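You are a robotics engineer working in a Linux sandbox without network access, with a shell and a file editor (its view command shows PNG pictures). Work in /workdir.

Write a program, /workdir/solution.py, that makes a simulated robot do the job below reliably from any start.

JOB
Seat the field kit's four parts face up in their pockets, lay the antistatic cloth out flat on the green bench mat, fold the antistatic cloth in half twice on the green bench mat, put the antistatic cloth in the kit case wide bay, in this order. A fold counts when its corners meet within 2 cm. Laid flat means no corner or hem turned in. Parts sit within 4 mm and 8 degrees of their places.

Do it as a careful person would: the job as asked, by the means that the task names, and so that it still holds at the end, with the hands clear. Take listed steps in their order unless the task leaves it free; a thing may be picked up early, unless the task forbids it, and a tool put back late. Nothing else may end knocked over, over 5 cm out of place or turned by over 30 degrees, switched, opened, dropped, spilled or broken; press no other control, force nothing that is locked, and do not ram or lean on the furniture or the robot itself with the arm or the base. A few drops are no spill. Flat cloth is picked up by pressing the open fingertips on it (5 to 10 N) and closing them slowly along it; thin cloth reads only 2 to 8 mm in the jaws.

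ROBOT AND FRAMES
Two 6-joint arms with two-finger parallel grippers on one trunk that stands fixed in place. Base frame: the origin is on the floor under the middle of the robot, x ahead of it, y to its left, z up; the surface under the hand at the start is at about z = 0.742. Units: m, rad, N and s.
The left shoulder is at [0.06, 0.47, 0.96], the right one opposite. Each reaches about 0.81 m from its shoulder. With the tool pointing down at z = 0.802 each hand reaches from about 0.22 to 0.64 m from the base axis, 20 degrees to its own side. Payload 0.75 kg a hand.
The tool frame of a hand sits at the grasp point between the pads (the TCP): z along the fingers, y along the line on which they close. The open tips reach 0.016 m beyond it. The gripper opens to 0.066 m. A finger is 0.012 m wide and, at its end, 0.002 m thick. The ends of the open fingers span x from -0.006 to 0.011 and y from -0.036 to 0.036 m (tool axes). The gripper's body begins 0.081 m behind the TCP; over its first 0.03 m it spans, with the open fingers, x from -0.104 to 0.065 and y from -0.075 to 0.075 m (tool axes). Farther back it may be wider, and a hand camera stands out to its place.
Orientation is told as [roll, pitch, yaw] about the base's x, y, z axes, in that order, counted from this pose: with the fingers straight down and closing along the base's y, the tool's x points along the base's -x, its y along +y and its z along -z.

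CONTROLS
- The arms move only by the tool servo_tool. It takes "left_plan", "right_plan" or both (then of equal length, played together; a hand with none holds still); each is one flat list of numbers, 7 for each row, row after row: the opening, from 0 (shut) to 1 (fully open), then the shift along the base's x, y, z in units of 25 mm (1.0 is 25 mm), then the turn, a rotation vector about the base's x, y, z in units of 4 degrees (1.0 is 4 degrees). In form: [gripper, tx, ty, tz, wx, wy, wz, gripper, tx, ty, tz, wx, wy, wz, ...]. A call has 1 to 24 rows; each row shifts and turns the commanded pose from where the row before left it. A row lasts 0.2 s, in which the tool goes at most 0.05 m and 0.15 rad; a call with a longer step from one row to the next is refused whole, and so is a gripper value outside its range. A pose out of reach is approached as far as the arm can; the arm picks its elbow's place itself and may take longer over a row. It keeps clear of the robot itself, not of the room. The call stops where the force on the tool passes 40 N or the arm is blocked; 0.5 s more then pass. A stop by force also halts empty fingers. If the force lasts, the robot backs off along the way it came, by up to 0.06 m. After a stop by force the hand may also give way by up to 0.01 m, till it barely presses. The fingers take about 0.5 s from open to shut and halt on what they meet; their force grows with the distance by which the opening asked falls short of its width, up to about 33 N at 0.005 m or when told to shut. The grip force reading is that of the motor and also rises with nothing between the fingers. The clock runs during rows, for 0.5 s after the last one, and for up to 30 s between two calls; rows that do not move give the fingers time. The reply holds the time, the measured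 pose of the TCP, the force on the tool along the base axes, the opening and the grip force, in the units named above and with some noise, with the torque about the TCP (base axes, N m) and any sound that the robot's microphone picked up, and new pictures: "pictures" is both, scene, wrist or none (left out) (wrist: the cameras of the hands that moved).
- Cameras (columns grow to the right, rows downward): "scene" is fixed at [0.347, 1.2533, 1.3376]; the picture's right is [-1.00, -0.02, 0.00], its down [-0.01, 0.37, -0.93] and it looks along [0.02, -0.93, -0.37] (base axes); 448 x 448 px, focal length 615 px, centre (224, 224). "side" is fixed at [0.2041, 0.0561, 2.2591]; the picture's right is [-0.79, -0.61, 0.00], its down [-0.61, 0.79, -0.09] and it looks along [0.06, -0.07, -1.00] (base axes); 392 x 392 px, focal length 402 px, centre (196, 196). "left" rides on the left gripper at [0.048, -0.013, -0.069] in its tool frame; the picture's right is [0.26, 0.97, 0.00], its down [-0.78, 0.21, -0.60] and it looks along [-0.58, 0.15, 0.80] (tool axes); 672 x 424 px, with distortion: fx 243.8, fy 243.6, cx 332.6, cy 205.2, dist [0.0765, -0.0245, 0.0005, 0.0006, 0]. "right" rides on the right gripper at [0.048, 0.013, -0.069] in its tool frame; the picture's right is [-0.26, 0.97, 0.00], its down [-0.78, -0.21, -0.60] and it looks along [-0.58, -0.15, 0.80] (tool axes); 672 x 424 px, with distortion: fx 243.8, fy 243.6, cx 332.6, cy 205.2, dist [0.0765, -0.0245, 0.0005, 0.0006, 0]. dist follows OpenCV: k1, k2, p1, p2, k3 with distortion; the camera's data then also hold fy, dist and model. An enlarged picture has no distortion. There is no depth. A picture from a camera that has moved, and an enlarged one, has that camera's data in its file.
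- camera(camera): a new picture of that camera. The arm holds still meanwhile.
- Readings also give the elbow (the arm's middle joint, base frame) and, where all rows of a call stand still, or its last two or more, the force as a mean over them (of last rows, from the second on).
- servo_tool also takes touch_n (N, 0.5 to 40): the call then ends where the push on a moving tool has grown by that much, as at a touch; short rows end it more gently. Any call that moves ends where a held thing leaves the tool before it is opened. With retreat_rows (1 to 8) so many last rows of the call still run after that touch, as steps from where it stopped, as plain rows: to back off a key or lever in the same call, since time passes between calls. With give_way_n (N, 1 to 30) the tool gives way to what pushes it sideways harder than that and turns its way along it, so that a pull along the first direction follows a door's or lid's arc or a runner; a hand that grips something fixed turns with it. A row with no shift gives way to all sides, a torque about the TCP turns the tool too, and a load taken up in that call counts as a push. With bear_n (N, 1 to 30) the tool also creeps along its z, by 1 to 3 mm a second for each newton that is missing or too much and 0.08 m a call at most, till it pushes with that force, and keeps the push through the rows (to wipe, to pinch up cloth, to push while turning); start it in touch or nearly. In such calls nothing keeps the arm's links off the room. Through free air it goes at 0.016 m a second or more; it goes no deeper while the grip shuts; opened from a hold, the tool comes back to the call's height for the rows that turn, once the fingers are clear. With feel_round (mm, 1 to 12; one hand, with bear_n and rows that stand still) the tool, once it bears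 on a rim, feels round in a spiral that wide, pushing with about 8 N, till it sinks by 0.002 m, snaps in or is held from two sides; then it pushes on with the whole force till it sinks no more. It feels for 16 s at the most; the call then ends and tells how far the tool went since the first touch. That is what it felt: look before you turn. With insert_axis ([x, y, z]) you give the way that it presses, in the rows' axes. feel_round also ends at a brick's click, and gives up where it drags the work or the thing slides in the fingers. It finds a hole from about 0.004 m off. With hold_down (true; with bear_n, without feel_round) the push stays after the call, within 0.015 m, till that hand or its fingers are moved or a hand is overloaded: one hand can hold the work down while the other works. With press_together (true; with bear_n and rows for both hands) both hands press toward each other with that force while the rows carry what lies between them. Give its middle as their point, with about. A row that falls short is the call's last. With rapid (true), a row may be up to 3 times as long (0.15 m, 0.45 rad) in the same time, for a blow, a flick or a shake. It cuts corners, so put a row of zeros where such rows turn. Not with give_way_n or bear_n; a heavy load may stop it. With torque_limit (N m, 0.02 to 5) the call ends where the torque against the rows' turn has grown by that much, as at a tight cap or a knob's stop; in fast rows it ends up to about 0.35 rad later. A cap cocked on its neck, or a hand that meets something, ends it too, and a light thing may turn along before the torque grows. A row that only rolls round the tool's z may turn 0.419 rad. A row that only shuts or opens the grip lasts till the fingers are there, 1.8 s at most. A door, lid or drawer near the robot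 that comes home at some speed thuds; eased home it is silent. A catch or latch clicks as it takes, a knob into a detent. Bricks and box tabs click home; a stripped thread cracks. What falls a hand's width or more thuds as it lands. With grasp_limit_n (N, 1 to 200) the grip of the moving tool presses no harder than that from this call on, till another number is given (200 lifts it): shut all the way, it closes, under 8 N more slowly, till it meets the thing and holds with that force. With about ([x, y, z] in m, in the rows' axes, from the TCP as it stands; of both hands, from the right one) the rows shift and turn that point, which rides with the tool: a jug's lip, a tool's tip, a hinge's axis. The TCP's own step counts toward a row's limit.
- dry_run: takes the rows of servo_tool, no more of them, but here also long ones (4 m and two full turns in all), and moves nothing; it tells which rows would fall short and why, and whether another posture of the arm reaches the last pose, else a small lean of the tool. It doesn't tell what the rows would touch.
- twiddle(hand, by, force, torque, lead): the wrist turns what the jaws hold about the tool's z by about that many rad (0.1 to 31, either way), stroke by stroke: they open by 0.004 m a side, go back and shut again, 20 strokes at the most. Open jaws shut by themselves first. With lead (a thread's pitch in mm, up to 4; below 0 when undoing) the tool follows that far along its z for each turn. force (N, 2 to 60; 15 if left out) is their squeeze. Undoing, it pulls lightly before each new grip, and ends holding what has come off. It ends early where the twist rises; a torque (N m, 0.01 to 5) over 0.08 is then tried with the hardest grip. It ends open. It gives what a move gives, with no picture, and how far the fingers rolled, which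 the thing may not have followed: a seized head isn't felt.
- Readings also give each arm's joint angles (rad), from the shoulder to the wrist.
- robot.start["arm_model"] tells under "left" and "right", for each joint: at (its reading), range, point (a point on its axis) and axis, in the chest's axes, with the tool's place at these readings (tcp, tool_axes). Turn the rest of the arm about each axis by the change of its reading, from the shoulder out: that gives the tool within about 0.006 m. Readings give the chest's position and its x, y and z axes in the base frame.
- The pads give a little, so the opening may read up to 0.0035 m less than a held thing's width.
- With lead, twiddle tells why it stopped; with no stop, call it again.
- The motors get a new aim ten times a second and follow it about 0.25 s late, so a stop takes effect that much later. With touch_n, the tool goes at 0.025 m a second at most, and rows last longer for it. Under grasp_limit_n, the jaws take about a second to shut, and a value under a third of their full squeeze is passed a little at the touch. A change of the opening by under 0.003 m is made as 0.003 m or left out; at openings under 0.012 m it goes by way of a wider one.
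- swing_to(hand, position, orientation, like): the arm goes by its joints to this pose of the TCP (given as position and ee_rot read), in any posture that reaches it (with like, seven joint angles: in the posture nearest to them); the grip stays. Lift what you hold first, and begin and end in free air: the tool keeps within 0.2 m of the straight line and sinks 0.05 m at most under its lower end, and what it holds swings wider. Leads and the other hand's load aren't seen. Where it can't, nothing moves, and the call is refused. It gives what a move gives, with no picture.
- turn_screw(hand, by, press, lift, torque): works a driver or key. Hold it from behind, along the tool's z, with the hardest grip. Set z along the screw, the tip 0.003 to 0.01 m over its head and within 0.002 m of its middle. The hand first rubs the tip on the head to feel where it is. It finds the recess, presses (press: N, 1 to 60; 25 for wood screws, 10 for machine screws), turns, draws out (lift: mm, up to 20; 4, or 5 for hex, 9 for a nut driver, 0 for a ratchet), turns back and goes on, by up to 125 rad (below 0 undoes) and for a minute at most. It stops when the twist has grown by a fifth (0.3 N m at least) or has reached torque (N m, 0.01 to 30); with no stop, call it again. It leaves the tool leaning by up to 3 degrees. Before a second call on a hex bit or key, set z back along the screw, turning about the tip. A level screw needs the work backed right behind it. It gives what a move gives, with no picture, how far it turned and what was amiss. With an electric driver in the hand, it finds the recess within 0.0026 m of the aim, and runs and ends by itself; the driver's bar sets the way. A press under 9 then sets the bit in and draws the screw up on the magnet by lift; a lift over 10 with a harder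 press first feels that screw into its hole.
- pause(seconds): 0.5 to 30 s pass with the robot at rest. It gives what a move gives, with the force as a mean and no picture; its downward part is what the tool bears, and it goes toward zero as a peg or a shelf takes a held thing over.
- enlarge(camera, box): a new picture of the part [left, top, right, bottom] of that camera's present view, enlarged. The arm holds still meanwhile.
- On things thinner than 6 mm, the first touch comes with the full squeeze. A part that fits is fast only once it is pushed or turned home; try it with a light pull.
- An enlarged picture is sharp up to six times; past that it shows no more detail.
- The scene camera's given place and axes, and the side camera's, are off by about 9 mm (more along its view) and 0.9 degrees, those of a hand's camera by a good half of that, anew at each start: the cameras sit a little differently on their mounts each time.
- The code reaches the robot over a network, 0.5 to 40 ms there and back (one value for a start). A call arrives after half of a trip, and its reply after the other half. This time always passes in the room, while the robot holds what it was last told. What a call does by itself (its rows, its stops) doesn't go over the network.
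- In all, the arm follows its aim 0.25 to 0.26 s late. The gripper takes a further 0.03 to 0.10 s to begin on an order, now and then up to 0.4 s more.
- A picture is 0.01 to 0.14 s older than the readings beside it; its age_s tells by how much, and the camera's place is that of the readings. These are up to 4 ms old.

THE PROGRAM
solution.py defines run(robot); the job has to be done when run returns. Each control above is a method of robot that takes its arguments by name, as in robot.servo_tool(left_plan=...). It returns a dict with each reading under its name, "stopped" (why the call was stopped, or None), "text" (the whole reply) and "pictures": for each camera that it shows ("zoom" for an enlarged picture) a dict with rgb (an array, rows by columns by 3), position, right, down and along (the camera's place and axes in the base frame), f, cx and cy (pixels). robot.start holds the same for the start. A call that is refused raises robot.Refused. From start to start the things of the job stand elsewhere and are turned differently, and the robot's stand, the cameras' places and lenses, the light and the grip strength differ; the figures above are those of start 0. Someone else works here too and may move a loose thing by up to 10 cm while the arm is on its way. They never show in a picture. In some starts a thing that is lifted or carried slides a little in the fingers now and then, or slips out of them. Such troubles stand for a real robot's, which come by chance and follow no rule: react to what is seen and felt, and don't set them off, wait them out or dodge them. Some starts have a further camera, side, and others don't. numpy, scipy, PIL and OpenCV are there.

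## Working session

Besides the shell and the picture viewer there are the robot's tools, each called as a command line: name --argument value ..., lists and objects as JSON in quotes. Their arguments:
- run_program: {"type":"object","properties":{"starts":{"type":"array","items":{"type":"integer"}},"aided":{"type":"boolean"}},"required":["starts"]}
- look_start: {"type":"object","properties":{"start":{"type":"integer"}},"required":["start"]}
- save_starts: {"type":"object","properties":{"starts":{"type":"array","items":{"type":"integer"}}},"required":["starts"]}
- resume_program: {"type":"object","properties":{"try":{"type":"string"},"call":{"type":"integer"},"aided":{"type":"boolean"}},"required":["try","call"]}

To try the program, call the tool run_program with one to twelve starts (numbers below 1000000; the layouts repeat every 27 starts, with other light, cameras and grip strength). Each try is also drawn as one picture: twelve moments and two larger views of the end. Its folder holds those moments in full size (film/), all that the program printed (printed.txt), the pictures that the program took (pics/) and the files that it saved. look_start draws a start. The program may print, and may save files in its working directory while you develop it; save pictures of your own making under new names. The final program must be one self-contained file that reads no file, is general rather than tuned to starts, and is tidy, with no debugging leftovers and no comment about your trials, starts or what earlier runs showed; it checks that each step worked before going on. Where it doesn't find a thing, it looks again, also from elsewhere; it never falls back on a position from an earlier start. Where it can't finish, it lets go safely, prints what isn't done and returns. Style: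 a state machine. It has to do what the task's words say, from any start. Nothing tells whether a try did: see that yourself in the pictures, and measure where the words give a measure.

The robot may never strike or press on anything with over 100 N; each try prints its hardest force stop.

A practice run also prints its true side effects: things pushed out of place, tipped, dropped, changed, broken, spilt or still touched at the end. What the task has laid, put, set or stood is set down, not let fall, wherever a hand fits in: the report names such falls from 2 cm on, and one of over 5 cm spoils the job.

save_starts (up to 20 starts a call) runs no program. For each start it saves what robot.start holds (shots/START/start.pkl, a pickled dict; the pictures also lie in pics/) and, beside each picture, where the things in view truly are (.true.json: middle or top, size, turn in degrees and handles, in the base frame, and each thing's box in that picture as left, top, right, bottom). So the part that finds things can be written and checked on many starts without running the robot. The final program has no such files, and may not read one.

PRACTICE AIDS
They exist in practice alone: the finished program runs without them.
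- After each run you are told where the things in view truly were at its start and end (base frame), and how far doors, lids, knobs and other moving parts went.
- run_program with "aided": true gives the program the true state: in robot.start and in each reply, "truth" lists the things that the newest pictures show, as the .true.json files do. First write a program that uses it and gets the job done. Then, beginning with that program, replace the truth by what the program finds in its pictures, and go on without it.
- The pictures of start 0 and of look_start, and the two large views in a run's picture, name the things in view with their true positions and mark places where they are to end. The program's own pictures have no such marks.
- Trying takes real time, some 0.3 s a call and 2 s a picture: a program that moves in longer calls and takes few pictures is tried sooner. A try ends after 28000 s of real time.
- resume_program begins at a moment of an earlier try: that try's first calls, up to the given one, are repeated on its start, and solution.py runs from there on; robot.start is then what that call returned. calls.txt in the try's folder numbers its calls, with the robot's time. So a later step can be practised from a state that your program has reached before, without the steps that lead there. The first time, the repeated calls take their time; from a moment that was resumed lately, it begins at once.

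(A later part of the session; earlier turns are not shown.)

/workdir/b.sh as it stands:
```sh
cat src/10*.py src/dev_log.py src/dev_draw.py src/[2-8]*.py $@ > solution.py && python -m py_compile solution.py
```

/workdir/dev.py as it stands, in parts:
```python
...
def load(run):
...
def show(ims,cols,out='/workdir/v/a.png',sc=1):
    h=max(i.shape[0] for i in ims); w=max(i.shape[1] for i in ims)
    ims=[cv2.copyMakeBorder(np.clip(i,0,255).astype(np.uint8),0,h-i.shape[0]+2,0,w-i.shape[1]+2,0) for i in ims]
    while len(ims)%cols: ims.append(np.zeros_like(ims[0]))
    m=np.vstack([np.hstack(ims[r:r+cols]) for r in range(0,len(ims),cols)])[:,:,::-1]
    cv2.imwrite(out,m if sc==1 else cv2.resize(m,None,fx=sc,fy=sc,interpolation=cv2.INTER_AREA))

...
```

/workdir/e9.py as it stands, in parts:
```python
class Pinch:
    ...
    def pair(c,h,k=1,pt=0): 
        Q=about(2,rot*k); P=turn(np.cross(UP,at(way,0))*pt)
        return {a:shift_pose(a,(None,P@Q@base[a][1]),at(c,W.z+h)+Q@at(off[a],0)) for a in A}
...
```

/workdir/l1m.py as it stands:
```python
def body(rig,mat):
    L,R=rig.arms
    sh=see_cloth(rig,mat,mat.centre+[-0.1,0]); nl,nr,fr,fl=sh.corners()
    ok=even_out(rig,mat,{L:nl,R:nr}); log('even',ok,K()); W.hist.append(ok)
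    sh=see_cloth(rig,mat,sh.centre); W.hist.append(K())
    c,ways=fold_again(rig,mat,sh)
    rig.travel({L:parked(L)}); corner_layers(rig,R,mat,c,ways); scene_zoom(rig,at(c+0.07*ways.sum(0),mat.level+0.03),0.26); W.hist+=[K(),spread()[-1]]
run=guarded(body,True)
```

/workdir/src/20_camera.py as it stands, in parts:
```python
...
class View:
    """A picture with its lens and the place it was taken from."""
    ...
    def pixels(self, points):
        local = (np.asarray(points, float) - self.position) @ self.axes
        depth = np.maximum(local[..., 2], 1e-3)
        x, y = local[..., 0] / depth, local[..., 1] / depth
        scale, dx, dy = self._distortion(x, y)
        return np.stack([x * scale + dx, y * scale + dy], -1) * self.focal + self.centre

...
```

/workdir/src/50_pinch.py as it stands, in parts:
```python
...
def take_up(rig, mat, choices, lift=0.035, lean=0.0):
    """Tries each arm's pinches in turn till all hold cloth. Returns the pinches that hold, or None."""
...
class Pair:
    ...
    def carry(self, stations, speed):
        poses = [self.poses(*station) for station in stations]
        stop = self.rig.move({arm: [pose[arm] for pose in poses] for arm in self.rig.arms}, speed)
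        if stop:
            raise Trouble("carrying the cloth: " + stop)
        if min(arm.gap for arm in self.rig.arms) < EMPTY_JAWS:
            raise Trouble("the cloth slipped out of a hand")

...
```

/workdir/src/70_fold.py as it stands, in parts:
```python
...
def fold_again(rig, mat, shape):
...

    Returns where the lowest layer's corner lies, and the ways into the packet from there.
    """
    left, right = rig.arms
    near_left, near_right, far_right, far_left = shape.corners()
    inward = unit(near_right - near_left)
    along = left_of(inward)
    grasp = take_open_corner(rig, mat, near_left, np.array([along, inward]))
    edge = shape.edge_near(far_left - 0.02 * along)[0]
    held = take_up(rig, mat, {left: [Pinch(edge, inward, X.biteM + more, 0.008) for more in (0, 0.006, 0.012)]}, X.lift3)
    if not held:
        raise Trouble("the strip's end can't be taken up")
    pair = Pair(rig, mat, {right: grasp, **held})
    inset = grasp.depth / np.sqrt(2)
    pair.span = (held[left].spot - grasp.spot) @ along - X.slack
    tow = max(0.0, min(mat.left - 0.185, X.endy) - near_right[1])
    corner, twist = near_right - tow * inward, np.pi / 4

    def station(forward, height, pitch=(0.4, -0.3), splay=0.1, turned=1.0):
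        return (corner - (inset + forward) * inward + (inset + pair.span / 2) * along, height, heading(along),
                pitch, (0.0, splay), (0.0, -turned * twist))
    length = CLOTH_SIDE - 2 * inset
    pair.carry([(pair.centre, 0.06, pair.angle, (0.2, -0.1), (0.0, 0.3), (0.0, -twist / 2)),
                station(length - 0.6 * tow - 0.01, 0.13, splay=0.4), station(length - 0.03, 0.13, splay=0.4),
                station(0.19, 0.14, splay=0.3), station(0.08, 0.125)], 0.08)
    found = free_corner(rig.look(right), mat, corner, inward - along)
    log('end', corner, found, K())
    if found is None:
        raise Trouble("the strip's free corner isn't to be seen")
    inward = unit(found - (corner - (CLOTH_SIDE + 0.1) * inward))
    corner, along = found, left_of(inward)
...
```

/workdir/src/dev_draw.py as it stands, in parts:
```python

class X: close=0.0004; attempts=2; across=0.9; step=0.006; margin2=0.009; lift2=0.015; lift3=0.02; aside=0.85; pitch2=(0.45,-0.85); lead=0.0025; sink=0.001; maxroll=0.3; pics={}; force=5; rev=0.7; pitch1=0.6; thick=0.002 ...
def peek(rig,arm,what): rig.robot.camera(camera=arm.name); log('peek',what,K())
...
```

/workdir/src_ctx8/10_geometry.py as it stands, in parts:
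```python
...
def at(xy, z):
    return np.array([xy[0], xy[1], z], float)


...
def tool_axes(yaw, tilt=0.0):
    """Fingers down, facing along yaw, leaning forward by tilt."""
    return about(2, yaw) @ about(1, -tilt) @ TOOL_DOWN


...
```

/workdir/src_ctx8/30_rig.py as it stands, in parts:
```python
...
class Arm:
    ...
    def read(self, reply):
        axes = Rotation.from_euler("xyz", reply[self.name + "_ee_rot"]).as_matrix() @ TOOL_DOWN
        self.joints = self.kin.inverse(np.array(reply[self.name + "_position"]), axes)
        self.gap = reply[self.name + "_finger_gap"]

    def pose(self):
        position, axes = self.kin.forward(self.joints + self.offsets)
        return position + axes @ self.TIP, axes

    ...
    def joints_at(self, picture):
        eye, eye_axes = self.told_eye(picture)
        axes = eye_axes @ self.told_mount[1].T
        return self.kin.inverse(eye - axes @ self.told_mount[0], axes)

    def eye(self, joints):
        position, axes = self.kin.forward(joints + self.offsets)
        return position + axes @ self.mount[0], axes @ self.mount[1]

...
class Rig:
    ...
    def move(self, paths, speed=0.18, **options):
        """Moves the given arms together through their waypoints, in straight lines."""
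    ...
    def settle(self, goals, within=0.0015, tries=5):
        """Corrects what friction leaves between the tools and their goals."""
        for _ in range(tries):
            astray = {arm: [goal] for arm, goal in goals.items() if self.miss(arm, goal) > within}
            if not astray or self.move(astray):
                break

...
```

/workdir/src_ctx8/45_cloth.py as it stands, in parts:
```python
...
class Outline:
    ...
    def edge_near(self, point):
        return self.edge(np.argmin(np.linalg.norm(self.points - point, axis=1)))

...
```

```bash
cd /workdir && cat src/10_geometry.py src/20_camera.py && head -c 1500 mkres.py && cat rs.sh pk.py lg.sh
```

```text
import itertools
import re

import cv2
import numpy as np
from scipy.ndimage import gaussian_filter1d, map_coordinates
from scipy.optimize import least_squares
from scipy.spatial.transform import Rotation

UP = np.array([0.0, 0.0, 1.0])
TOOL_DOWN = np.diag([-1.0, 1.0, -1.0])
TIP_LENGTH = 0.016
FULL_OPENING = 0.066


class Trouble(Exception):
    """A step went wrong; the state machine decides how to go on."""


# ---------------------------------------------------------------- geometry

def unit(v):
    return np.asarray(v, float) / (np.linalg.norm(v) + 1e-12)


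def wrap(angle, period=2 * np.pi):
    return (angle + period / 2) % period - period / 2


def heading(v):
    return float(np.arctan2(v[1], v[0]))


def cross(a, b):
    return a[..., 0] * b[..., 1] - a[..., 1] * b[..., 0]


def distance(a, b):
    return float(np.linalg.norm(np.asarray(a)[:2] - np.asarray(b)[:2]))


def left_of(v):
    return np.array([-v[1], v[0]])


def direction(angle):
    return np.array([np.cos(angle), np.sin(angle)])


def at(xy, z):
    return np.array([xy[0], xy[1], z], float)


def turn(vector):
    return cv2.Rodrigues(np.asarray(vector, float).reshape(3, 1))[0]


def turn_vector(matrix):
    return Rotation.from_matrix(matrix).as_rotvec()


def about(axis, angle):
    return turn(np.eye(3)[axis] * angle)


def tool_axes(yaw, tilt=0.0):
    """Fingers down, facing along yaw, leaning forward by tilt."""
    return about(2, yaw) @ about(1, -tilt) @ TOOL_DOWN


class Frame:
    """Place and turn of a thing that lies on the bench."""

    def __init__(self, x, y, yaw):
        self.centre, self.yaw = np.array([x, y], float), float(yaw)
        self.axes = about(2, self.yaw)[:2, :2]

    def to_base(self, points):
        points = np.array(points, float)
        points[..., :2] = points[..., :2] @ self.axes.T + self.centre
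        return points

    def to_local(self, points):
        points = np.array(points, float)
        points[..., :2] = (points[..., :2] - self.centre) @ self.axes
        return points

    def numbers(self):
        return np.r_[self.centre, self.yaw]


class Kinematics:
    """One arm, elbow up. Joints: azimuth, elevation, elbow bend, forearm roll, wrist bend, tool roll."""

    FLANGE = np.array([[0.0, 0.0, 1.0], [0.0, 1.0, 0.0], [-1.0, 0.0, 0.0]])
    LOWEST = np.array([-2.9, 0.18, 0.5, -1.9, 0.2, -2.97])
    HIGHEST = np.array([2.9, 2.6, 2.75, 1.9, 2.1, 2.97])

    def __init__(self, model, chest):
        shoulder, elbow, wrist = np.array(model["point"])[[1, 3, 5]]
        self.shoulder = shoulder + chest
        self.upper = np.linalg.norm(elbow - shoulder)
        self.fore = np.linalg.norm(wrist - elbow)
        self.hand = np.linalg.norm(model["tcp"] - wrist)

    def forward(self, q):
        upper = about(2, q[0]) @ about(1, -q[1])
        fore = upper @ about(1, q[2])
        axes = fore @ about(0, q[3]) @ about(1, q[4]) @ about(0, q[5]) @ self.FLANGE
        return self.shoulder + self.upper * upper[:, 0] + self.fore * fore[:, 0] + self.hand * axes[:, 2], axes

    def inverse(self, position, axes):
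        reach = position - self.hand * axes[:, 2] - self.shoulder
        cosine = (reach @ reach - self.upper ** 2 - self.fore ** 2) / (2 * self.upper * self.fore)
        bend = np.arccos(np.clip(cosine, -1, 1))
        elevation = (np.arctan2(reach[2], np.hypot(*reach[:2]))
                     + np.arctan2(self.fore * np.sin(bend), self.upper + self.fore * np.cos(bend)))
        azimuth = heading(reach)
        m = (about(2, azimuth) @ about(1, bend - elevation)).T @ axes @ self.FLANGE.T
        return np.array([azimuth, elevation, bend, np.arctan2(m[1, 0], -m[2, 0]),
                         np.arccos(np.clip(m[0, 0], -1, 1)), np.arctan2(m[0, 1], m[0, 2])])

    def allows(self, q):
        return bool(np.all(q > self.LOWEST) and np.all(q < self.HIGHEST))


# ---------------------------------------------------------------- pictures

MAT_TINT = np.array([-0.38, -0.14])


class View:
    """A picture with its lens and the place it was taken from."""

    def __init__(self, picture, position, axes):
        self.rgb = np.asarray(picture["rgb"], np.float32)
        self.position, self.axes = position, axes
        self.focal = np.array([picture["f"], picture.get("fy", picture["f"])])
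        self.centre = np.array([picture["cx"], picture["cy"]]) - 0.5
        self.hidden = None
        self.lens = np.array(picture.get("dist", np.zeros(5)), float)

    def _distortion(self, x, y):
        k1, k2, p1, p2, k3 = self.lens
        r2 = np.minimum(x * x + y * y, 3.0)
        return (1 + r2 * (k1 + r2 * (k2 + r2 * k3)),
                2 * p1 * x * y + p2 * (r2 + 2 * x * x), 2 * p2 * x * y + p1 * (r2 + 2 * y * y))

    def pixels(self, points):
        local = (np.asarray(points, float) - self.position) @ self.axes
        depth = np.maximum(local[..., 2], 1e-3)
        x, y = local[..., 0] / depth, local[..., 1] / depth
        scale, dx, dy = self._distortion(x, y)
        return np.stack([x * scale + dx, y * scale + dy], -1) * self.focal + self.centre

    def rays(self, pixels):
        """Lines of sight in the camera's own axes."""
        seen = (np.asarray(pixels, float) - self.centre) / self.focal
        x, y = seen[..., 0], seen[..., 1]
        for _ in range(10):
            scale, dx, dy = self._distortion(x, y)
            x, y = (seen[..., 0] - dx) / scale, (seen[..., 1] - dy) / scale
        return np.stack([x, y, np.ones_like(x)], -1)

    def on_level(self, pixels, z):
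        return meet_level(self.position, self.rays(pixels) @ self.axes.T, z)

    def inside(self, pixels, margin=0):
        rows, columns = self.rgb.shape[:2]
        return np.all((pixels >= margin) & (pixels <= np.array([columns, rows]) - 1 - margin), -1)

    def colours(self, points):
        """The colours at a grid of points, and which of the points the picture shows at all."""
        pixels = self.pixels(points).astype(np.float32)
        shown = self.inside(pixels, 1) & ((points - self.position) @ self.axes[:, 2] > 0.02)
        if self.hidden is not None:
            shown &= cv2.remap(self.hidden.astype(np.uint8), pixels, None, cv2.INTER_NEAREST) == 0
        return cv2.remap(self.rgb, pixels, None, cv2.INTER_LINEAR), shown


def meet_level(origin, rays, z):
    return origin + rays * ((z - origin[2]) / np.minimum(rays[..., 2], -0.05))[..., None]


def sample(image, pixels):
    return map_coordinates(image, [pixels[..., 1], pixels[..., 0]], order=1, mode="nearest")


def smooth(image, sigma):
    return cv2.GaussianBlur(np.asarray(image, np.float32), (0, 0), sigma)


def disc(radius):
    return cv2.getStructuringElement(cv2.MORPH_ELLIPSE, (2 * radius + 1, 2 * radius + 1))


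def grow(mask, radius):
    return cv2.dilate(mask.astype(np.uint8), disc(radius)) > 0


def shrink(mask, radius):
    return cv2.erode(mask.astype(np.uint8), disc(radius)) > 0


def blobs(mask, least_area):
    """The connected patches of a mask, largest first."""
    _, labels, stats, _ = cv2.connectedComponentsWithStats(mask.astype(np.uint8))
    order = 1 + np.argsort(-stats[1:, cv2.CC_STAT_AREA])
    return [labels == i for i in order if stats[i, cv2.CC_STAT_AREA] >= least_area]


def outline(mask):
    contours, _ = cv2.findContours(mask.astype(np.uint8), cv2.RETR_EXTERNAL, cv2.CHAIN_APPROX_NONE)
    return max(contours, key=len)[:, 0].astype(float)


def outward(mask, points):
    down, right = np.gradient(smooth(mask, 2.0))
    normals = -np.stack([sample(right, points), sample(down, points)], -1)
    return normals / (np.linalg.norm(normals, axis=-1, keepdims=True) + 1e-9)


def sharpen(signal, points, normals, span=4.0):
    """Moves edge points along their normals to where the signal is half way through its step."""
    steps = np.arange(-span, span + 0.1, 0.5)
    values = sample(signal, points[:, None] + normals[:, None] * steps[:, None])
    share = np.clip((values - values[:, -1:]) / (values[:, :1] - values[:, -1:] + 1e-6), 0, 1)
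    return points + normals * (steps[0] + (share.sum(1) - 0.5) * 0.5)[:, None]


def tints(rgb):
    """Log red and blue over green, and brightness."""
    rgb = smooth(rgb, 0.7) + 3
    return np.log(rgb[..., 0] / rgb[..., 1]), np.log(rgb[..., 2] / rgb[..., 1]), rgb.max(-1)


def mat_mask(rgb):
    red, blue, bright = tints(rgb)
    return (red < -0.17) & (red > -0.75) & (blue > red + 0.03) & (blue < 0.12) & (bright > 55)


def white_balance(pictures):
    """Channel gains that give the mat its usual tint."""
    colours = np.vstack([rgb[shrink(mat_mask(rgb), 4)] for rgb in pictures]) + 3
    if len(colours) < 2000:
        return np.ones(3, np.float32)
    red, blue = np.exp(MAT_TINT - np.median(np.log(colours[:, [0, 2]] / colours[:, [1]]), 0))
    return np.array([red, 1, blue], np.float32)


def mat_border(view):
    """Pixels where the mat meets the wood, and a second pixel a little outside each."""
    patches = blobs(grow(shrink(mat_mask(view.rgb), 1), 1), 1500)
    if not patches:
        return np.zeros((0, 2)), np.zeros((0, 2))
    points = np.vstack([outline(patch)[::5] for patch in patches])
    normals = outward(np.any(patches, 0), points)
    red, blue, bright = tints(view.rgb)
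    beyond = points + 6 * normals
    wood = ((abs(sample(red, beyond) - 0.13) < 0.13) & (abs(sample(blue, beyond) + 0.28) < 0.2)
            & (sample(bright, beyond) > 75) & view.inside(points, 8))
    points, normals = points[wood], normals[wood]
    points = sharpen(smooth(view.rgb[..., 1] - view.rgb[..., 0], 0.7), points + normals, normals, 5.0)
    return points, np.stack([-normals[:, 1], normals[:, 0]], -1)


def distance_to_path(points, path):
    start, step = path[:-1], np.diff(path, axis=0)
    share = np.clip(((points[:, None] - start) * step).sum(-1) / ((step * step).sum(-1) + 1e-12), 0, 1)
    return np.linalg.norm(points[:, None] - start - share[..., None] * step, axis=-1).min(1)


class Chart:
    """A grid on a level plane: rows run along the base's x, columns along its y."""

    def __init__(self, low, high, z, step):
        self.low, self.z, self.step = np.array(low, float), z, step
        x, y = np.meshgrid(np.arange(low[0], high[0], step), np.arange(low[1], high[1], step), indexing="ij")
        self.points = np.stack([x, y, np.full_like(x, z)], -1)

    def draw(self, view):
        """The view as seen from straight above, and where it shows the plane at all."""
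        return view.colours(self.points)

    def places(self, cells):
        return self.low + np.asarray(cells, float)[..., ::-1] * self.step

    def cells(self, places):
        return ((np.asarray(places, float)[..., :2] - self.low) / self.step)[..., ::-1]
from dev import *
import base64,zlib
D=[]
for name in sys.argv[1:]:
    L,rig,V,extra=load(name)
    st={k:v for k,v in L[0][2].items() if k not in('text','truth')}; st['pictures']={c:{k:(v.tolist() if hasattr(v,'tolist') else v) for k,v in p.items() if k!='rgb'} for c,p in st['pictures'].items()}
    keys=np.array([[r['time'],*r['left_position'],*r['right_position']] for n,kw,r in L if 'left_position' in r],np.float32)
    D.append((name,keys,st,extra['mat'],{a.name:(a.offsets,a.mount,a.gains,np.packbits(a.fingers).tobytes(),a.fingers.shape) for a in rig.arms},{k:v for k,v in extra.items() if k not in('left','right','mat')}))
    print(name,[(i,n[0]) for i,(n,kw,r) in enumerate(L)][-6:])
open('res.py','w').write('''
def resumed(robot):
    import base64,zlib
    D=pickle.loads(zlib.decompress(base64.b64decode(%r)))
    r=robot.pause(seconds=0.5); key=np.array([r['time'],*r['left_position'],*r['right_position']])
    W.name,_,robot.start,m,A,W.more=min(D,key=lambda d:(abs(d[1]-key)@[0.001,1,1,1,1,1,1]).min()); rig=Rig(robot); log('resumed',W.name)
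    for a in rig.arms:
        a.offsets,a.mount,a.gains,f,sh=A[a.name]; a.fingers=np.unpackbits(np.frombuffer(f,np.uint8))[:sh[0]*sh[1]].reshape(sh)>0
        a.read(r); a.opening=FULL_OPENING if a.gap>0.06 else (0 if a.gap<0.01 else a.gap)
    return rig,Mat(*m)
'''%base64.b64encode(zlib.compress(pickle.dumps(D))))
sh lg.sh $1 "${2:-rub|even|slid|corner|behind| end |peek| P |TROUBLE|rror}" 200 | sed 's/\[0\.[0-9]* -*0\.[0-9]*\] \[0\.9[0-9]* -*0\.[0-9]*\]//'
from seq import *
import os
R=lambda im: cv2.resize(np.float32(im),(300,190),interpolation=cv2.INTER_AREA)
rows=[]
for run in sys.argv[1:]:
    kseq([run],7,0.72); rows.append(cv2.imread('v/b.png'))
    L,rig,V,ex=load(run)
    z=[i for i,(n,kw,r) in enumerate(L) if n=='enlarge' and kw['camera']=='scene'][:3]
    if z: show([R(L[i][2]['pictures']['zoom']['rgb'][60:-100]) for i in z],3); rows.append(cv2.imread('v/a.png'))
w=max(r.shape[1] for r in rows); cv2.imwrite('v/a.png',np.vstack([cv2.copyMakeBorder(x,0,0,0,w-x.shape[1],0) for x in rows]))
# usage: lg.sh RUN_start [grep]
grep -E "${2:-.}" runs/$1/log.txt | python -c "
import sys,re
for l in sys.stdin: print(re.sub(r' +',' ',re.sub(r'(\d+\.\d)\d+(?![\d]*e)',lambda m:m.group(0)[:5] if m.group(0).startswith('0.') else m.group(1),l.rstrip())).replace('[ ','[').replace(' ]',']').replace(', ',',')[:${3:-170}])"
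```

```bash
cd /workdir && python - <<'E'
import re
s=open('src/70_fold.py').read()
s=s.replace("""    edge = shape.edge_near(far_left - 0.02 * along)[0]
    held = take_up(rig, mat, {left:""","""    aside = at(grasp.held, mat.level + X.lift3), tool_axes(right.yaw, X.asideK)
    rig.move({right: [aside]}, 0.06)
    rig.settle({right: aside}, 0.003, 3)
    edge = shape.edge_near(far_left - 0.02 * along)[0]
    held = take_up(rig, mat, {left:""")
s=s.replace("""    pair.carry([(pair.centre, 0.06, pair.angle, (0.2, -0.1), (0.0, 0.3), (0.0, -twist / 2)),""","""    pair.carry([(pair.centre, 0.06, pair.angle, (0.2, -0.2), (0.0, 0.4), (0.0, -twist / 2)),""")
open('src/70_fold.py','w').write(s)
s=open('src/dev_draw.py').read()
s=s.replace("class X: ","class X: asideK=0.55; ").replace("bite2=0.03;","bite2=0.024;")
open('src/dev_draw.py','w').write(s)
E
sh b.sh res.py l1m.py; cat seq.py | head -40
```

```text
from dev import *
def seq(run,ids,cols=7,sc=0.75):
    L,rig,V,extra=load(run); ims=[]
    for i in ids:
        r=L[i][2]; c,p=list(r['pictures'].items())[0]; a=getattr(rig,c); a.read(r); v=View(p,*a.eye(a.joints_at(p))); q=v.pixels(a.pose()[0]).astype(int)
        im=v.rgb[max(q[1]-110,0):q[1]+50,q[0]-90:q[0]+90]; ims.append(cv2.resize(im*1.3,None,fx=sc,fy=sc,interpolation=cv2.INTER_CUBIC))
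    show(ims,cols); return L,rig
def trials(run,sc=0.75):
    L,rig,V,extra=load(run); rows=[]; cur=[]
    T=[int(l.split()[0]) for l in open(f'runs/{run}/log.txt') if ' TRIAL ' in l]; a0=0; ims=[]
    for t in T:
        ids=[i for i in range(a0,t+1) if L[i][0]=='servo_tool' and L[i][2]['pictures']]; a0=t+1
        ids=(ids[:1]*8+ids)[-7:]
        for i in ids:
            r=L[i][2]; c,p=list(r['pictures'].items())[0]; a=getattr(rig,c); a.read(r); v=View(p,*a.eye(a.joints_at(p))); q=v.pixels(a.pose()[0]).astype(int)
            im=v.rgb[max(q[1]-110,0):q[1]+50,q[0]-90:q[0]+90] if i!=ids[-1] else cv2.resize(v.rgb[max(q[1]-160,0):q[1]+80,q[0]-135:q[0]+135],(180,160))
            ims.append(cv2.resize(im*1.3,None,fx=sc,fy=sc,interpolation=cv2.INTER_CUBIC))
        a.read(L[ids[0]][2]); p0=a.pose()[0]; out=[]
        for i in ids[:-1]: a.read(L[i][2]); out.append('%.0f/%.1f/%.0f'%(distance(a.pose()[0],p0)*1e3,a.pose()[0][2]*1e3-742,L[i][2][a.name+'_force'][2]))
        print(*out)
    show(ims,7)
def strip(runs,sc=0.8,cols=7):
    ims=[]
    for run in runs:
        L,rig,V,extra=load(run); last=-9; out=[]
        for i,(n,kw,r) in enumerate(L):
            if n=='servo_tool' and r['pictures']:
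                if i-last>3:
                    while len(ims)%cols: ims.append(np.zeros((8,8,3)))
                    print(*out); out=[]; p0=None
                last=i; c,p=list(r['pictures'].items())[0]; a=getattr(rig,c); a.read(r); v=View(p,*a.eye(a.joints_at(p))); q=v.pixels(a.pose()[0]).astype(int)
                p0=a.pose()[0] if p0 is None else p0
                out.append('%.0f/%.1f/%.0f%s'%(distance(a.pose()[0],p0)*1e3,a.pose()[0][2]*1e3-742,r[a.name+'_force'][2],'S'*bool(r['stopped'])))
                ims.append(cv2.resize(v.rgb[max(q[1]-110,0):q[1]+50,q[0]-90:q[0]+90]*1.3,None,fx=sc,fy=sc,interpolation=cv2.INTER_CUBIC))
        print(*out)
    show(ims,cols)
def strip2(runs,arm,sc=0.8,cols=8):
    ims=[]
    for run in runs:
        L,rig,V,extra=load(run); out=[]; a=getattr(rig,arm); p0=None
```

resume_program --try "030_start4" --call 178 --aided true

```text
start 4: the program ran to its end; ended at 337 s after 122 calls; force stops 0; side effects: none; picture: runs/056_start4/film.png
truly, at the start (base frame, m): strap tester middle [0.316, 0.225, 0.757], turned 111.0 degrees; earthing block middle [0.443, 0.462, 0.759], turned -124.0 degrees; fuse pack middle [0.331, 0.481, 0.757], turned 179.0 degrees; cord reel middle [0.303, 0.305, 0.756], turned 123.0 degrees; antistatic cloth middle [0.511, -0.452, 0.757], its own corners [[0.38, -0.437, 0.741], [0.513, -0.388, 0.741], [0.569, -0.545, 0.741], [0.492, -0.563, 0.741]], 27% lying open; green bench mat top [0.5, -0.09, 0.742], turned -90.0 degrees; kit case wide bay top [0.565, 0.272, 0.744], turned -90.0 degrees; kit case middle [0.528, 0.272, 0.753], turned -180.0 degrees
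truly, at the end (base frame, m): strap tester middle [0.316, 0.225, 0.757], turned 111.0 degrees; earthing block middle [0.443, 0.462, 0.759], turned -124.0 degrees; fuse pack middle [0.331, 0.481, 0.757], turned 179.0 degrees; cord reel middle [0.303, 0.305, 0.756], turned 123.0 degrees; antistatic cloth middle [0.367, 0.0, 0.749], its own corners [[0.432, 0.099, 0.743], [0.268, -0.07, 0.751], [0.274, -0.088, 0.743], [0.29, -0.103, 0.743]], 30% lying open; green bench mat top [0.5, -0.09, 0.742], turned -90.0 degrees; kit case wide bay top [0.565, 0.272, 0.744], turned -90.0 degrees; red tape gun middle [0.484, 0.595, 0.769], turned 8.0 degrees
336.5 True [[287, 60, 1], [283, 54, 2], [289, -282, 4], [290, -284, 1]] [[432, 99, 1], [268, -70, 9], [274, -88, 1], [290, -103, 1]] 247
```

```bash
cd /workdir && sh rs.sh 056_start4; python pk.py 056_start4
```

```text
25 t230 rub left [-13.4 -0.110] [-13.9 0.267 0.] [-37.9 -1.7 0.] [1.2 -1.7 -13.5]
37 t244 rub right [-8.8 -0.072] [-9.5 1.6 0.] [-27.1 -2.7 0.] [1.9 0.994 -13.1]
43 t248 even True [[287,60,1],[283,54,2],[289,-282,4],[290,-284,1]]
55 t258 corner [0.287 0.056] [0.287 0.059] [[287,60,1],[283,54,2],[289,-282,4],[290,-284,1]]
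76 t284 slid right 0.000 0.015 0.016 across -0.002 5 0.002 0.023 [4,8,12,14,15]
78 t286 P right scoop 0.024 tilt 0.21 0.002 OK
80 t287 behind 0 0 [[289,53,1],[299,32,4],[289,-282,4],[290,-284,1]]
96 t308 slid left 0.001 0.014 0.015 across 0.005 5 0.002 0.023 [5,6,5,15]
98 t310 P left scoop 0.022 tilt 0.06 0.001 OK
102 t318 end [0.289 -0.1] [0.275 -0.084] [[434,102,1],[299,-4,132],[273,-88,1],[290,-103,1]]
104 t320 peek M down [[433,103,1],[290,-47,69],[273,-88,1],[290,-103,1]]
113 t327 peek placed [[432,101,1],[288,-54,59],[273,-88,1],[290,-103,1]]
056_start4 0/z1.4/r1.3 4/z1.5/r1.1 8/z1.6/r0.8 12/z1.8/r0.9 13/z1.7/r0.3 20/z2.8/r0.2
```

View /workdir/v/a.png

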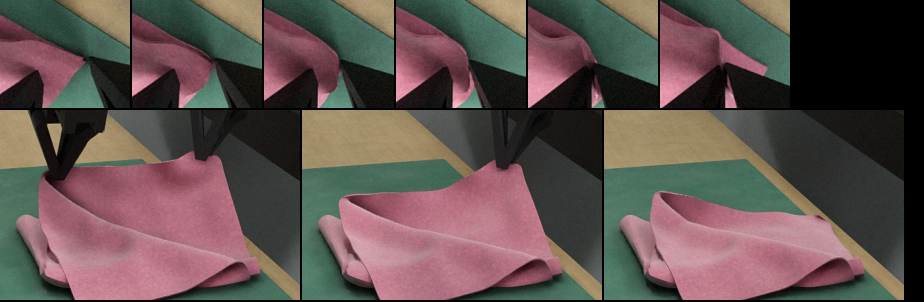

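```bash
cd /workdir; cat k1m.py; cat dev.py | head -40
```

```text
def closeup(rig,arm,p,yaw,tilt,d,size=0.07):
    axes=tool_axes(yaw,tilt); ray=axes@unit([-0.2,0,1]); eye=p-d*ray; tip=eye+axes@(arm.TIP-arm.mount[0])
    if not arm.reaches(tip,axes): log('no',yaw,tilt); return
    rig.travel({arm:(tip,axes)}); zoom(rig,arm,p,size); log('close',yaw,tilt,K())
def body(rig,mat):
    L,R=rig.arms
    sh=see_cloth(rig,mat,mat.centre+[-0.1,0]); nl,nr,fr,fl=sh.corners(); rig.travel({L:parked(L)})
    for c in (nr,nl):
        p=at(c+0.01*unit(sh.centre-c),mat.level)
        for yaw,tilt in ((0.6,-0.2),(0.7,0.4),(0.7,0.8),(0.0,0.8)): closeup(rig,R,p,yaw,tilt,0.17)
run=guarded(body,True)
import glob,pickle,sys
exec([l for l in open('/workdir/src/dev_draw.py') if l.startswith('class X')][0])
def log(*a): pass
exec(''.join(open(f).read() for f in sorted(glob.glob('/workdir/src/[0-9]*.py'))))
np.set_printoptions(suppress=True,precision=4,linewidth=170)
class FakeRobot:
    def __init__(s,start): s.start=start
def load(run):
    L,extra=pickle.load(open(glob.glob(f'/workdir/runs/{run}')[0]+'/log.pkl','rb'))
    for n,kw,r in L:
        for p in r['pictures'].values(): p['rgb']=cv2.imdecode(p['rgb'],1)
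    st=L[0][2]
    if 'arm_model' not in st or 'left' not in st['pictures'] or 'right' not in st['pictures']: st=pickle.load(open('/workdir/shots/%s/start.pkl'%run.split('start')[1],'rb'))
    rig=Rig(FakeRobot(st))
    for a in rig.arms:
        if extra and a.name in extra: a.offsets,a.mount,a.gains=extra[a.name][:3]; a.fingers=(list(extra[a.name])+[None])[3]
    V={}
    for i,(n,kw,r) in enumerate(L):
        if 'left_position' in r: [a.read(r) for a in rig.arms]
        if n in('camera','enlarge') and kw['camera'] in('left','right'):
            a=getattr(rig,kw['camera']); V[i]=a.view(list(r['pictures'].values())[0]); V[i].pose=a.pose(); V[i].gap=a.gap; V[i].arm=a.name; V[i].truth={t['name']:t for t in r.get('truth') or []}
    return L,rig,V,extra
def ortho(v,x0,x1,y0,y1,z,res):
    X,Y=np.meshgrid(np.arange(x1,x0,-res),np.arange(y1,y0,-res),indexing='ij')
    px=v.pixels(np.stack([X,Y,np.full_like(X,z)],-1)).astype(np.float32)
    return np.clip(cv2.remap(v.rgb,px[...,0],px[...,1],cv2.INTER_CUBIC),0,255).astype(np.uint8)
def show(ims,cols,out='/workdir/v/a.png',sc=1):
    h=max(i.shape[0] for i in ims); w=max(i.shape[1] for i in ims)
    ims=[cv2.copyMakeBorder(np.clip(i,0,255).astype(np.uint8),0,h-i.shape[0]+2,0,w-i.shape[1]+2,0) for i in ims]
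    while len(ims)%cols: ims.append(np.zeros_like(ims[0]))
    m=np.vstack([np.hstack(ims[r:r+cols]) for r in range(0,len(ims),cols)])[:,:,::-1]
    cv2.imwrite(out,m if sc==1 else cv2.resize(m,None,fx=sc,fy=sc,interpolation=cv2.INTER_AREA))

def calls(L,rig,ids,arms=('left','right')):
    for i in ids:
        n,kw,r=L[i]
        if 'left_position' not in r: print(i,n); continue
        for a in rig.arms:
            if a.name in arms:
                a.read(r); p,ax=a.pose(); plan=kw.get(a.name+'_plan')
```

```bash
cd /workdir && for r in runs/05[13]_start*; do echo $r $(grep -E "RES F[12]" $r/log.txt | sed -E 's/^[0-9]+ t[0-9]+ RES //; s/\]\] \[\[.*/]]/; s/ //g' | tr '\n' ' ' | cut -c1-330); done; cat runs/0[3-5]*/log.txt | grep " P " | awk '{print $5,$6,$NF}' | sort | uniq -c | sort -k2,3 | awk '$1>3' | head -30
```

```text
runs/051_start1 F1[[278,-268,1],[287,-276,11],[316,58,4],[294,56,4]] F2[[292,-108,5],[305,-108,5],[308,-128,3],[442,0,31]]
runs/051_start10
runs/051_start13
runs/051_start17 F1[[308,80,11],[309,70,1],[296,-264,1],[300,-251,9]] F2[[290,-96,11],[287,-74,14],[265,-75,-1],[288,-66,5]]
runs/051_start2 F1[[303,46,2],[332,17,1],[292,-289,1],[299,-282,5]] F2[[284,-119,19],[302,-69,30],[276,-103,1],[278,-91,4]]
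runs/051_start4 F1[[295,66,9],[302,63,2],[296,-272,1],[297,-275,13]] F2[[314,-123,12],[442,25,21],[301,-120,1],[311,-104,3]]
runs/051_start6 F1[[291,43,11],[292,16,1],[308,-313,1],[285,-275,16]] F2[[288,-122,15],[284,-94,21],[293,-114,1],[273,-74,11]]
runs/051_start8 F1[[292,-277,6],[298,50,19],[307,59,1],[294,-275,1]] F2[[298,-98,7],[329,-138,3],[345,37,28],[322,-129,1]]
runs/053_start11 F1[[334,51,4],[312,53,1],[294,-281,1],[321,-285,3]] F2[[324,-130,40],[310,-58,16],[289,-115,1],[321,-117,2]]
runs/053_start12 F1[[293,-293,1],[322,51,1],[343,48,3],[325,-289,6]] F2[[303,-106,1],[325,-100,18],[338,-105,21],[331,-105,6]]
runs/053_start15
runs/053_start16 F1[[389,77,8],[388,-263,3],[336,-265,1],[370,81,1]] F2[[383,-56,27],[397,-88,3],[346,-91,1],[378,-42,10]]
runs/053_start17 F1[[297,30,14],[287,36,1],[295,-307,1],[305,-304,17]] F2[[269,-105,7],[272,-89,25],[273,-107,1],[283,-104,8]]
runs/053_start19
runs/053_start3
runs/053_start4 F1[[308,81,4],[289,-262,8],[327,-262,3],[310,67,3]] F2[[471,22,30],[323,-122,4],[352,-109,3],[337,-153,18]]
runs/053_start5
runs/053_start9
      4 ridge 0.044 OK
     57 scoop 0.02 fail
    235 scoop 0.02 OK
      5 scoop 0.022 fail
     74 scoop 0.022 OK
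      8 scoop 0.024 fail
     89 scoop 0.024 OK
     39 scoop 0.028 fail
    170 scoop 0.028 OK
     32 scoop 0.03 OK
     10 scoop 0.032 OK
      5 scoop 0.034 OK
      7 scoop 0.034 fail
     18 scoop 0.036 OK
     14 scoop 0.038 OK
     13 scoop 0.042 OK
      4 scoop 0.044 OK
```

```bash
cd /workdir && python - <<'E'
from dev import *
ims=[]
for run in('056_start4','055_start4'):
    L,rig,V,ex=load(run); a=rig.right
    ids=[i for i,(n,kw,r) in enumerate(L) if n=='servo_tool' and 'right' in r['pictures']]; ids=ids[-3:]+[min(i for i in V if i>ids[-1])]
    for i in ids:
        r=L[i][2]; p=r['pictures']['right']; a.read(r); v=View(p,*a.eye(a.joints_at(p))); q=v.pixels(a.pose()[0]).astype(int)
        ims.append(cv2.resize(v.rgb[max(q[1]-100,0):q[1]+70,q[0]-130:q[0]+90]*1.4,None,fx=1.15,fy=1.15,interpolation=cv2.INTER_CUBIC))
        print(i,a.pose()[0]*1e3,a.gap,r['right_force'],{t['name']:t for t in r.get('truth') or []}.get('antistatic cloth',{}).get('own_corners',[])[:2])
show(ims,4)
E
```

```text
72 [303.0763  48.3471 743.5754] 0.0143 [3.2, 8.3, 9.7] [[0.296, 0.052, 0.743], [0.295, 0.048, 0.744]]
74 [303.3426  44.6128 743.8233] 0.0109 [-0.3, -2.5, 9.8] [[0.301, 0.046, 0.743], [0.296, 0.042, 0.744]]
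76 [303.2967  43.1252 743.7338] 0.0031 [0.0, -0.9, 10.5] [[0.301, 0.045, 0.743], [0.299, 0.039, 0.745]]Traceback (most recent call last):
  File "<stdin>", line 7, in <module>
  File "<string>", line 330, in read
KeyError: 'right_ee_rot'
```

```bash
cd /workdir && python - <<'E'
from dev import *
ims=[]
for run in('056_start4','055_start4'):
    L,rig,V,ex=load(run); a=rig.right
    ids=[i for i,(n,kw,r) in enumerate(L) if n=='servo_tool' and 'right' in r['pictures']]; ids=ids[-5:]+[min(i for i in V if i>ids[-1])]
    for i in ids:
        r=L[i][2]; p=r['pictures']['right']; r0=r if 'right_force' in r else L[i-1][2]; a.read(r0); v=View(p,*a.eye(a.joints_at(p))); q=v.pixels(a.pose()[0]).astype(int)
        if i in ids[2:]: ims.append(cv2.resize(v.rgb[max(q[1]-100,0):q[1]+70,q[0]-130:q[0]+90]*1.4,None,fx=1.15,fy=1.15,interpolation=cv2.INTER_CUBIC))
        print(i,(a.pose()[0]*1e3).round(1),a.gap,r0['right_force'],{t['name']:t for t in r.get('truth') or []}.get('antistatic cloth',{}).get('own_corners',[])[:2])
show(ims,4)
E
```

```text
67 [299.7  55.7 743.4] 0.0272 [0.5, 5.1, 7.6] [[0.287, 0.06, 0.743], [0.285, 0.057, 0.743]]
70 [300.8  51.7 743.5] 0.0214 [4.3, 15.8, 9.0] [[0.29, 0.056, 0.743], [0.29, 0.054, 0.745]]
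72 [303.1  48.3 743.6] 0.0143 [3.2, 8.3, 9.7] [[0.296, 0.052, 0.743], [0.295, 0.048, 0.744]]
74 [303.3  44.6 743.8] 0.0109 [-0.3, -2.5, 9.8] [[0.301, 0.046, 0.743], [0.296, 0.042, 0.744]]
76 [303.3  43.1 743.7] 0.0031 [0.0, -0.9, 10.5] [[0.301, 0.045, 0.743], [0.299, 0.039, 0.745]]
80 [303.8  36.4 744.8] 0.0024 [6.5, 18.2, -7.9] [[0.289, 0.053, 0.743], [0.299, 0.032, 0.746]]
67 [302.1  47.7 743.3] 0.0275 [1.9, 10.2, 9.7] [[0.29, 0.058, 0.743], [0.29, 0.053, 0.745]]
69 [304.4  45.8 743.6] 0.0218 [0.0, 10.5, 8.6] [[0.295, 0.053, 0.743], [0.295, 0.049, 0.744]]
71 [306.4  43.5 743.6] 0.016 [2.0, 9.4, 9.3] [[0.299, 0.047, 0.743], [0.299, 0.045, 0.744]]
73 [308.4  40.8 743.7] 0.0109 [2.6, 10.9, 9.8] [[0.304, 0.043, 0.743], [0.304, 0.041, 0.744]]
76 [309.5  36.3 743.8] 0.0034 [-1.5, -2.0, 10.3] [[0.309, 0.037, 0.743], [0.307, 0.035, 0.745]]
80 [310.   30.9 747.4] 0.0027 [6.7, 14.1, -7.7] [[0.311, 0.031, 0.747], [0.308, 0.029, 0.749]]
```

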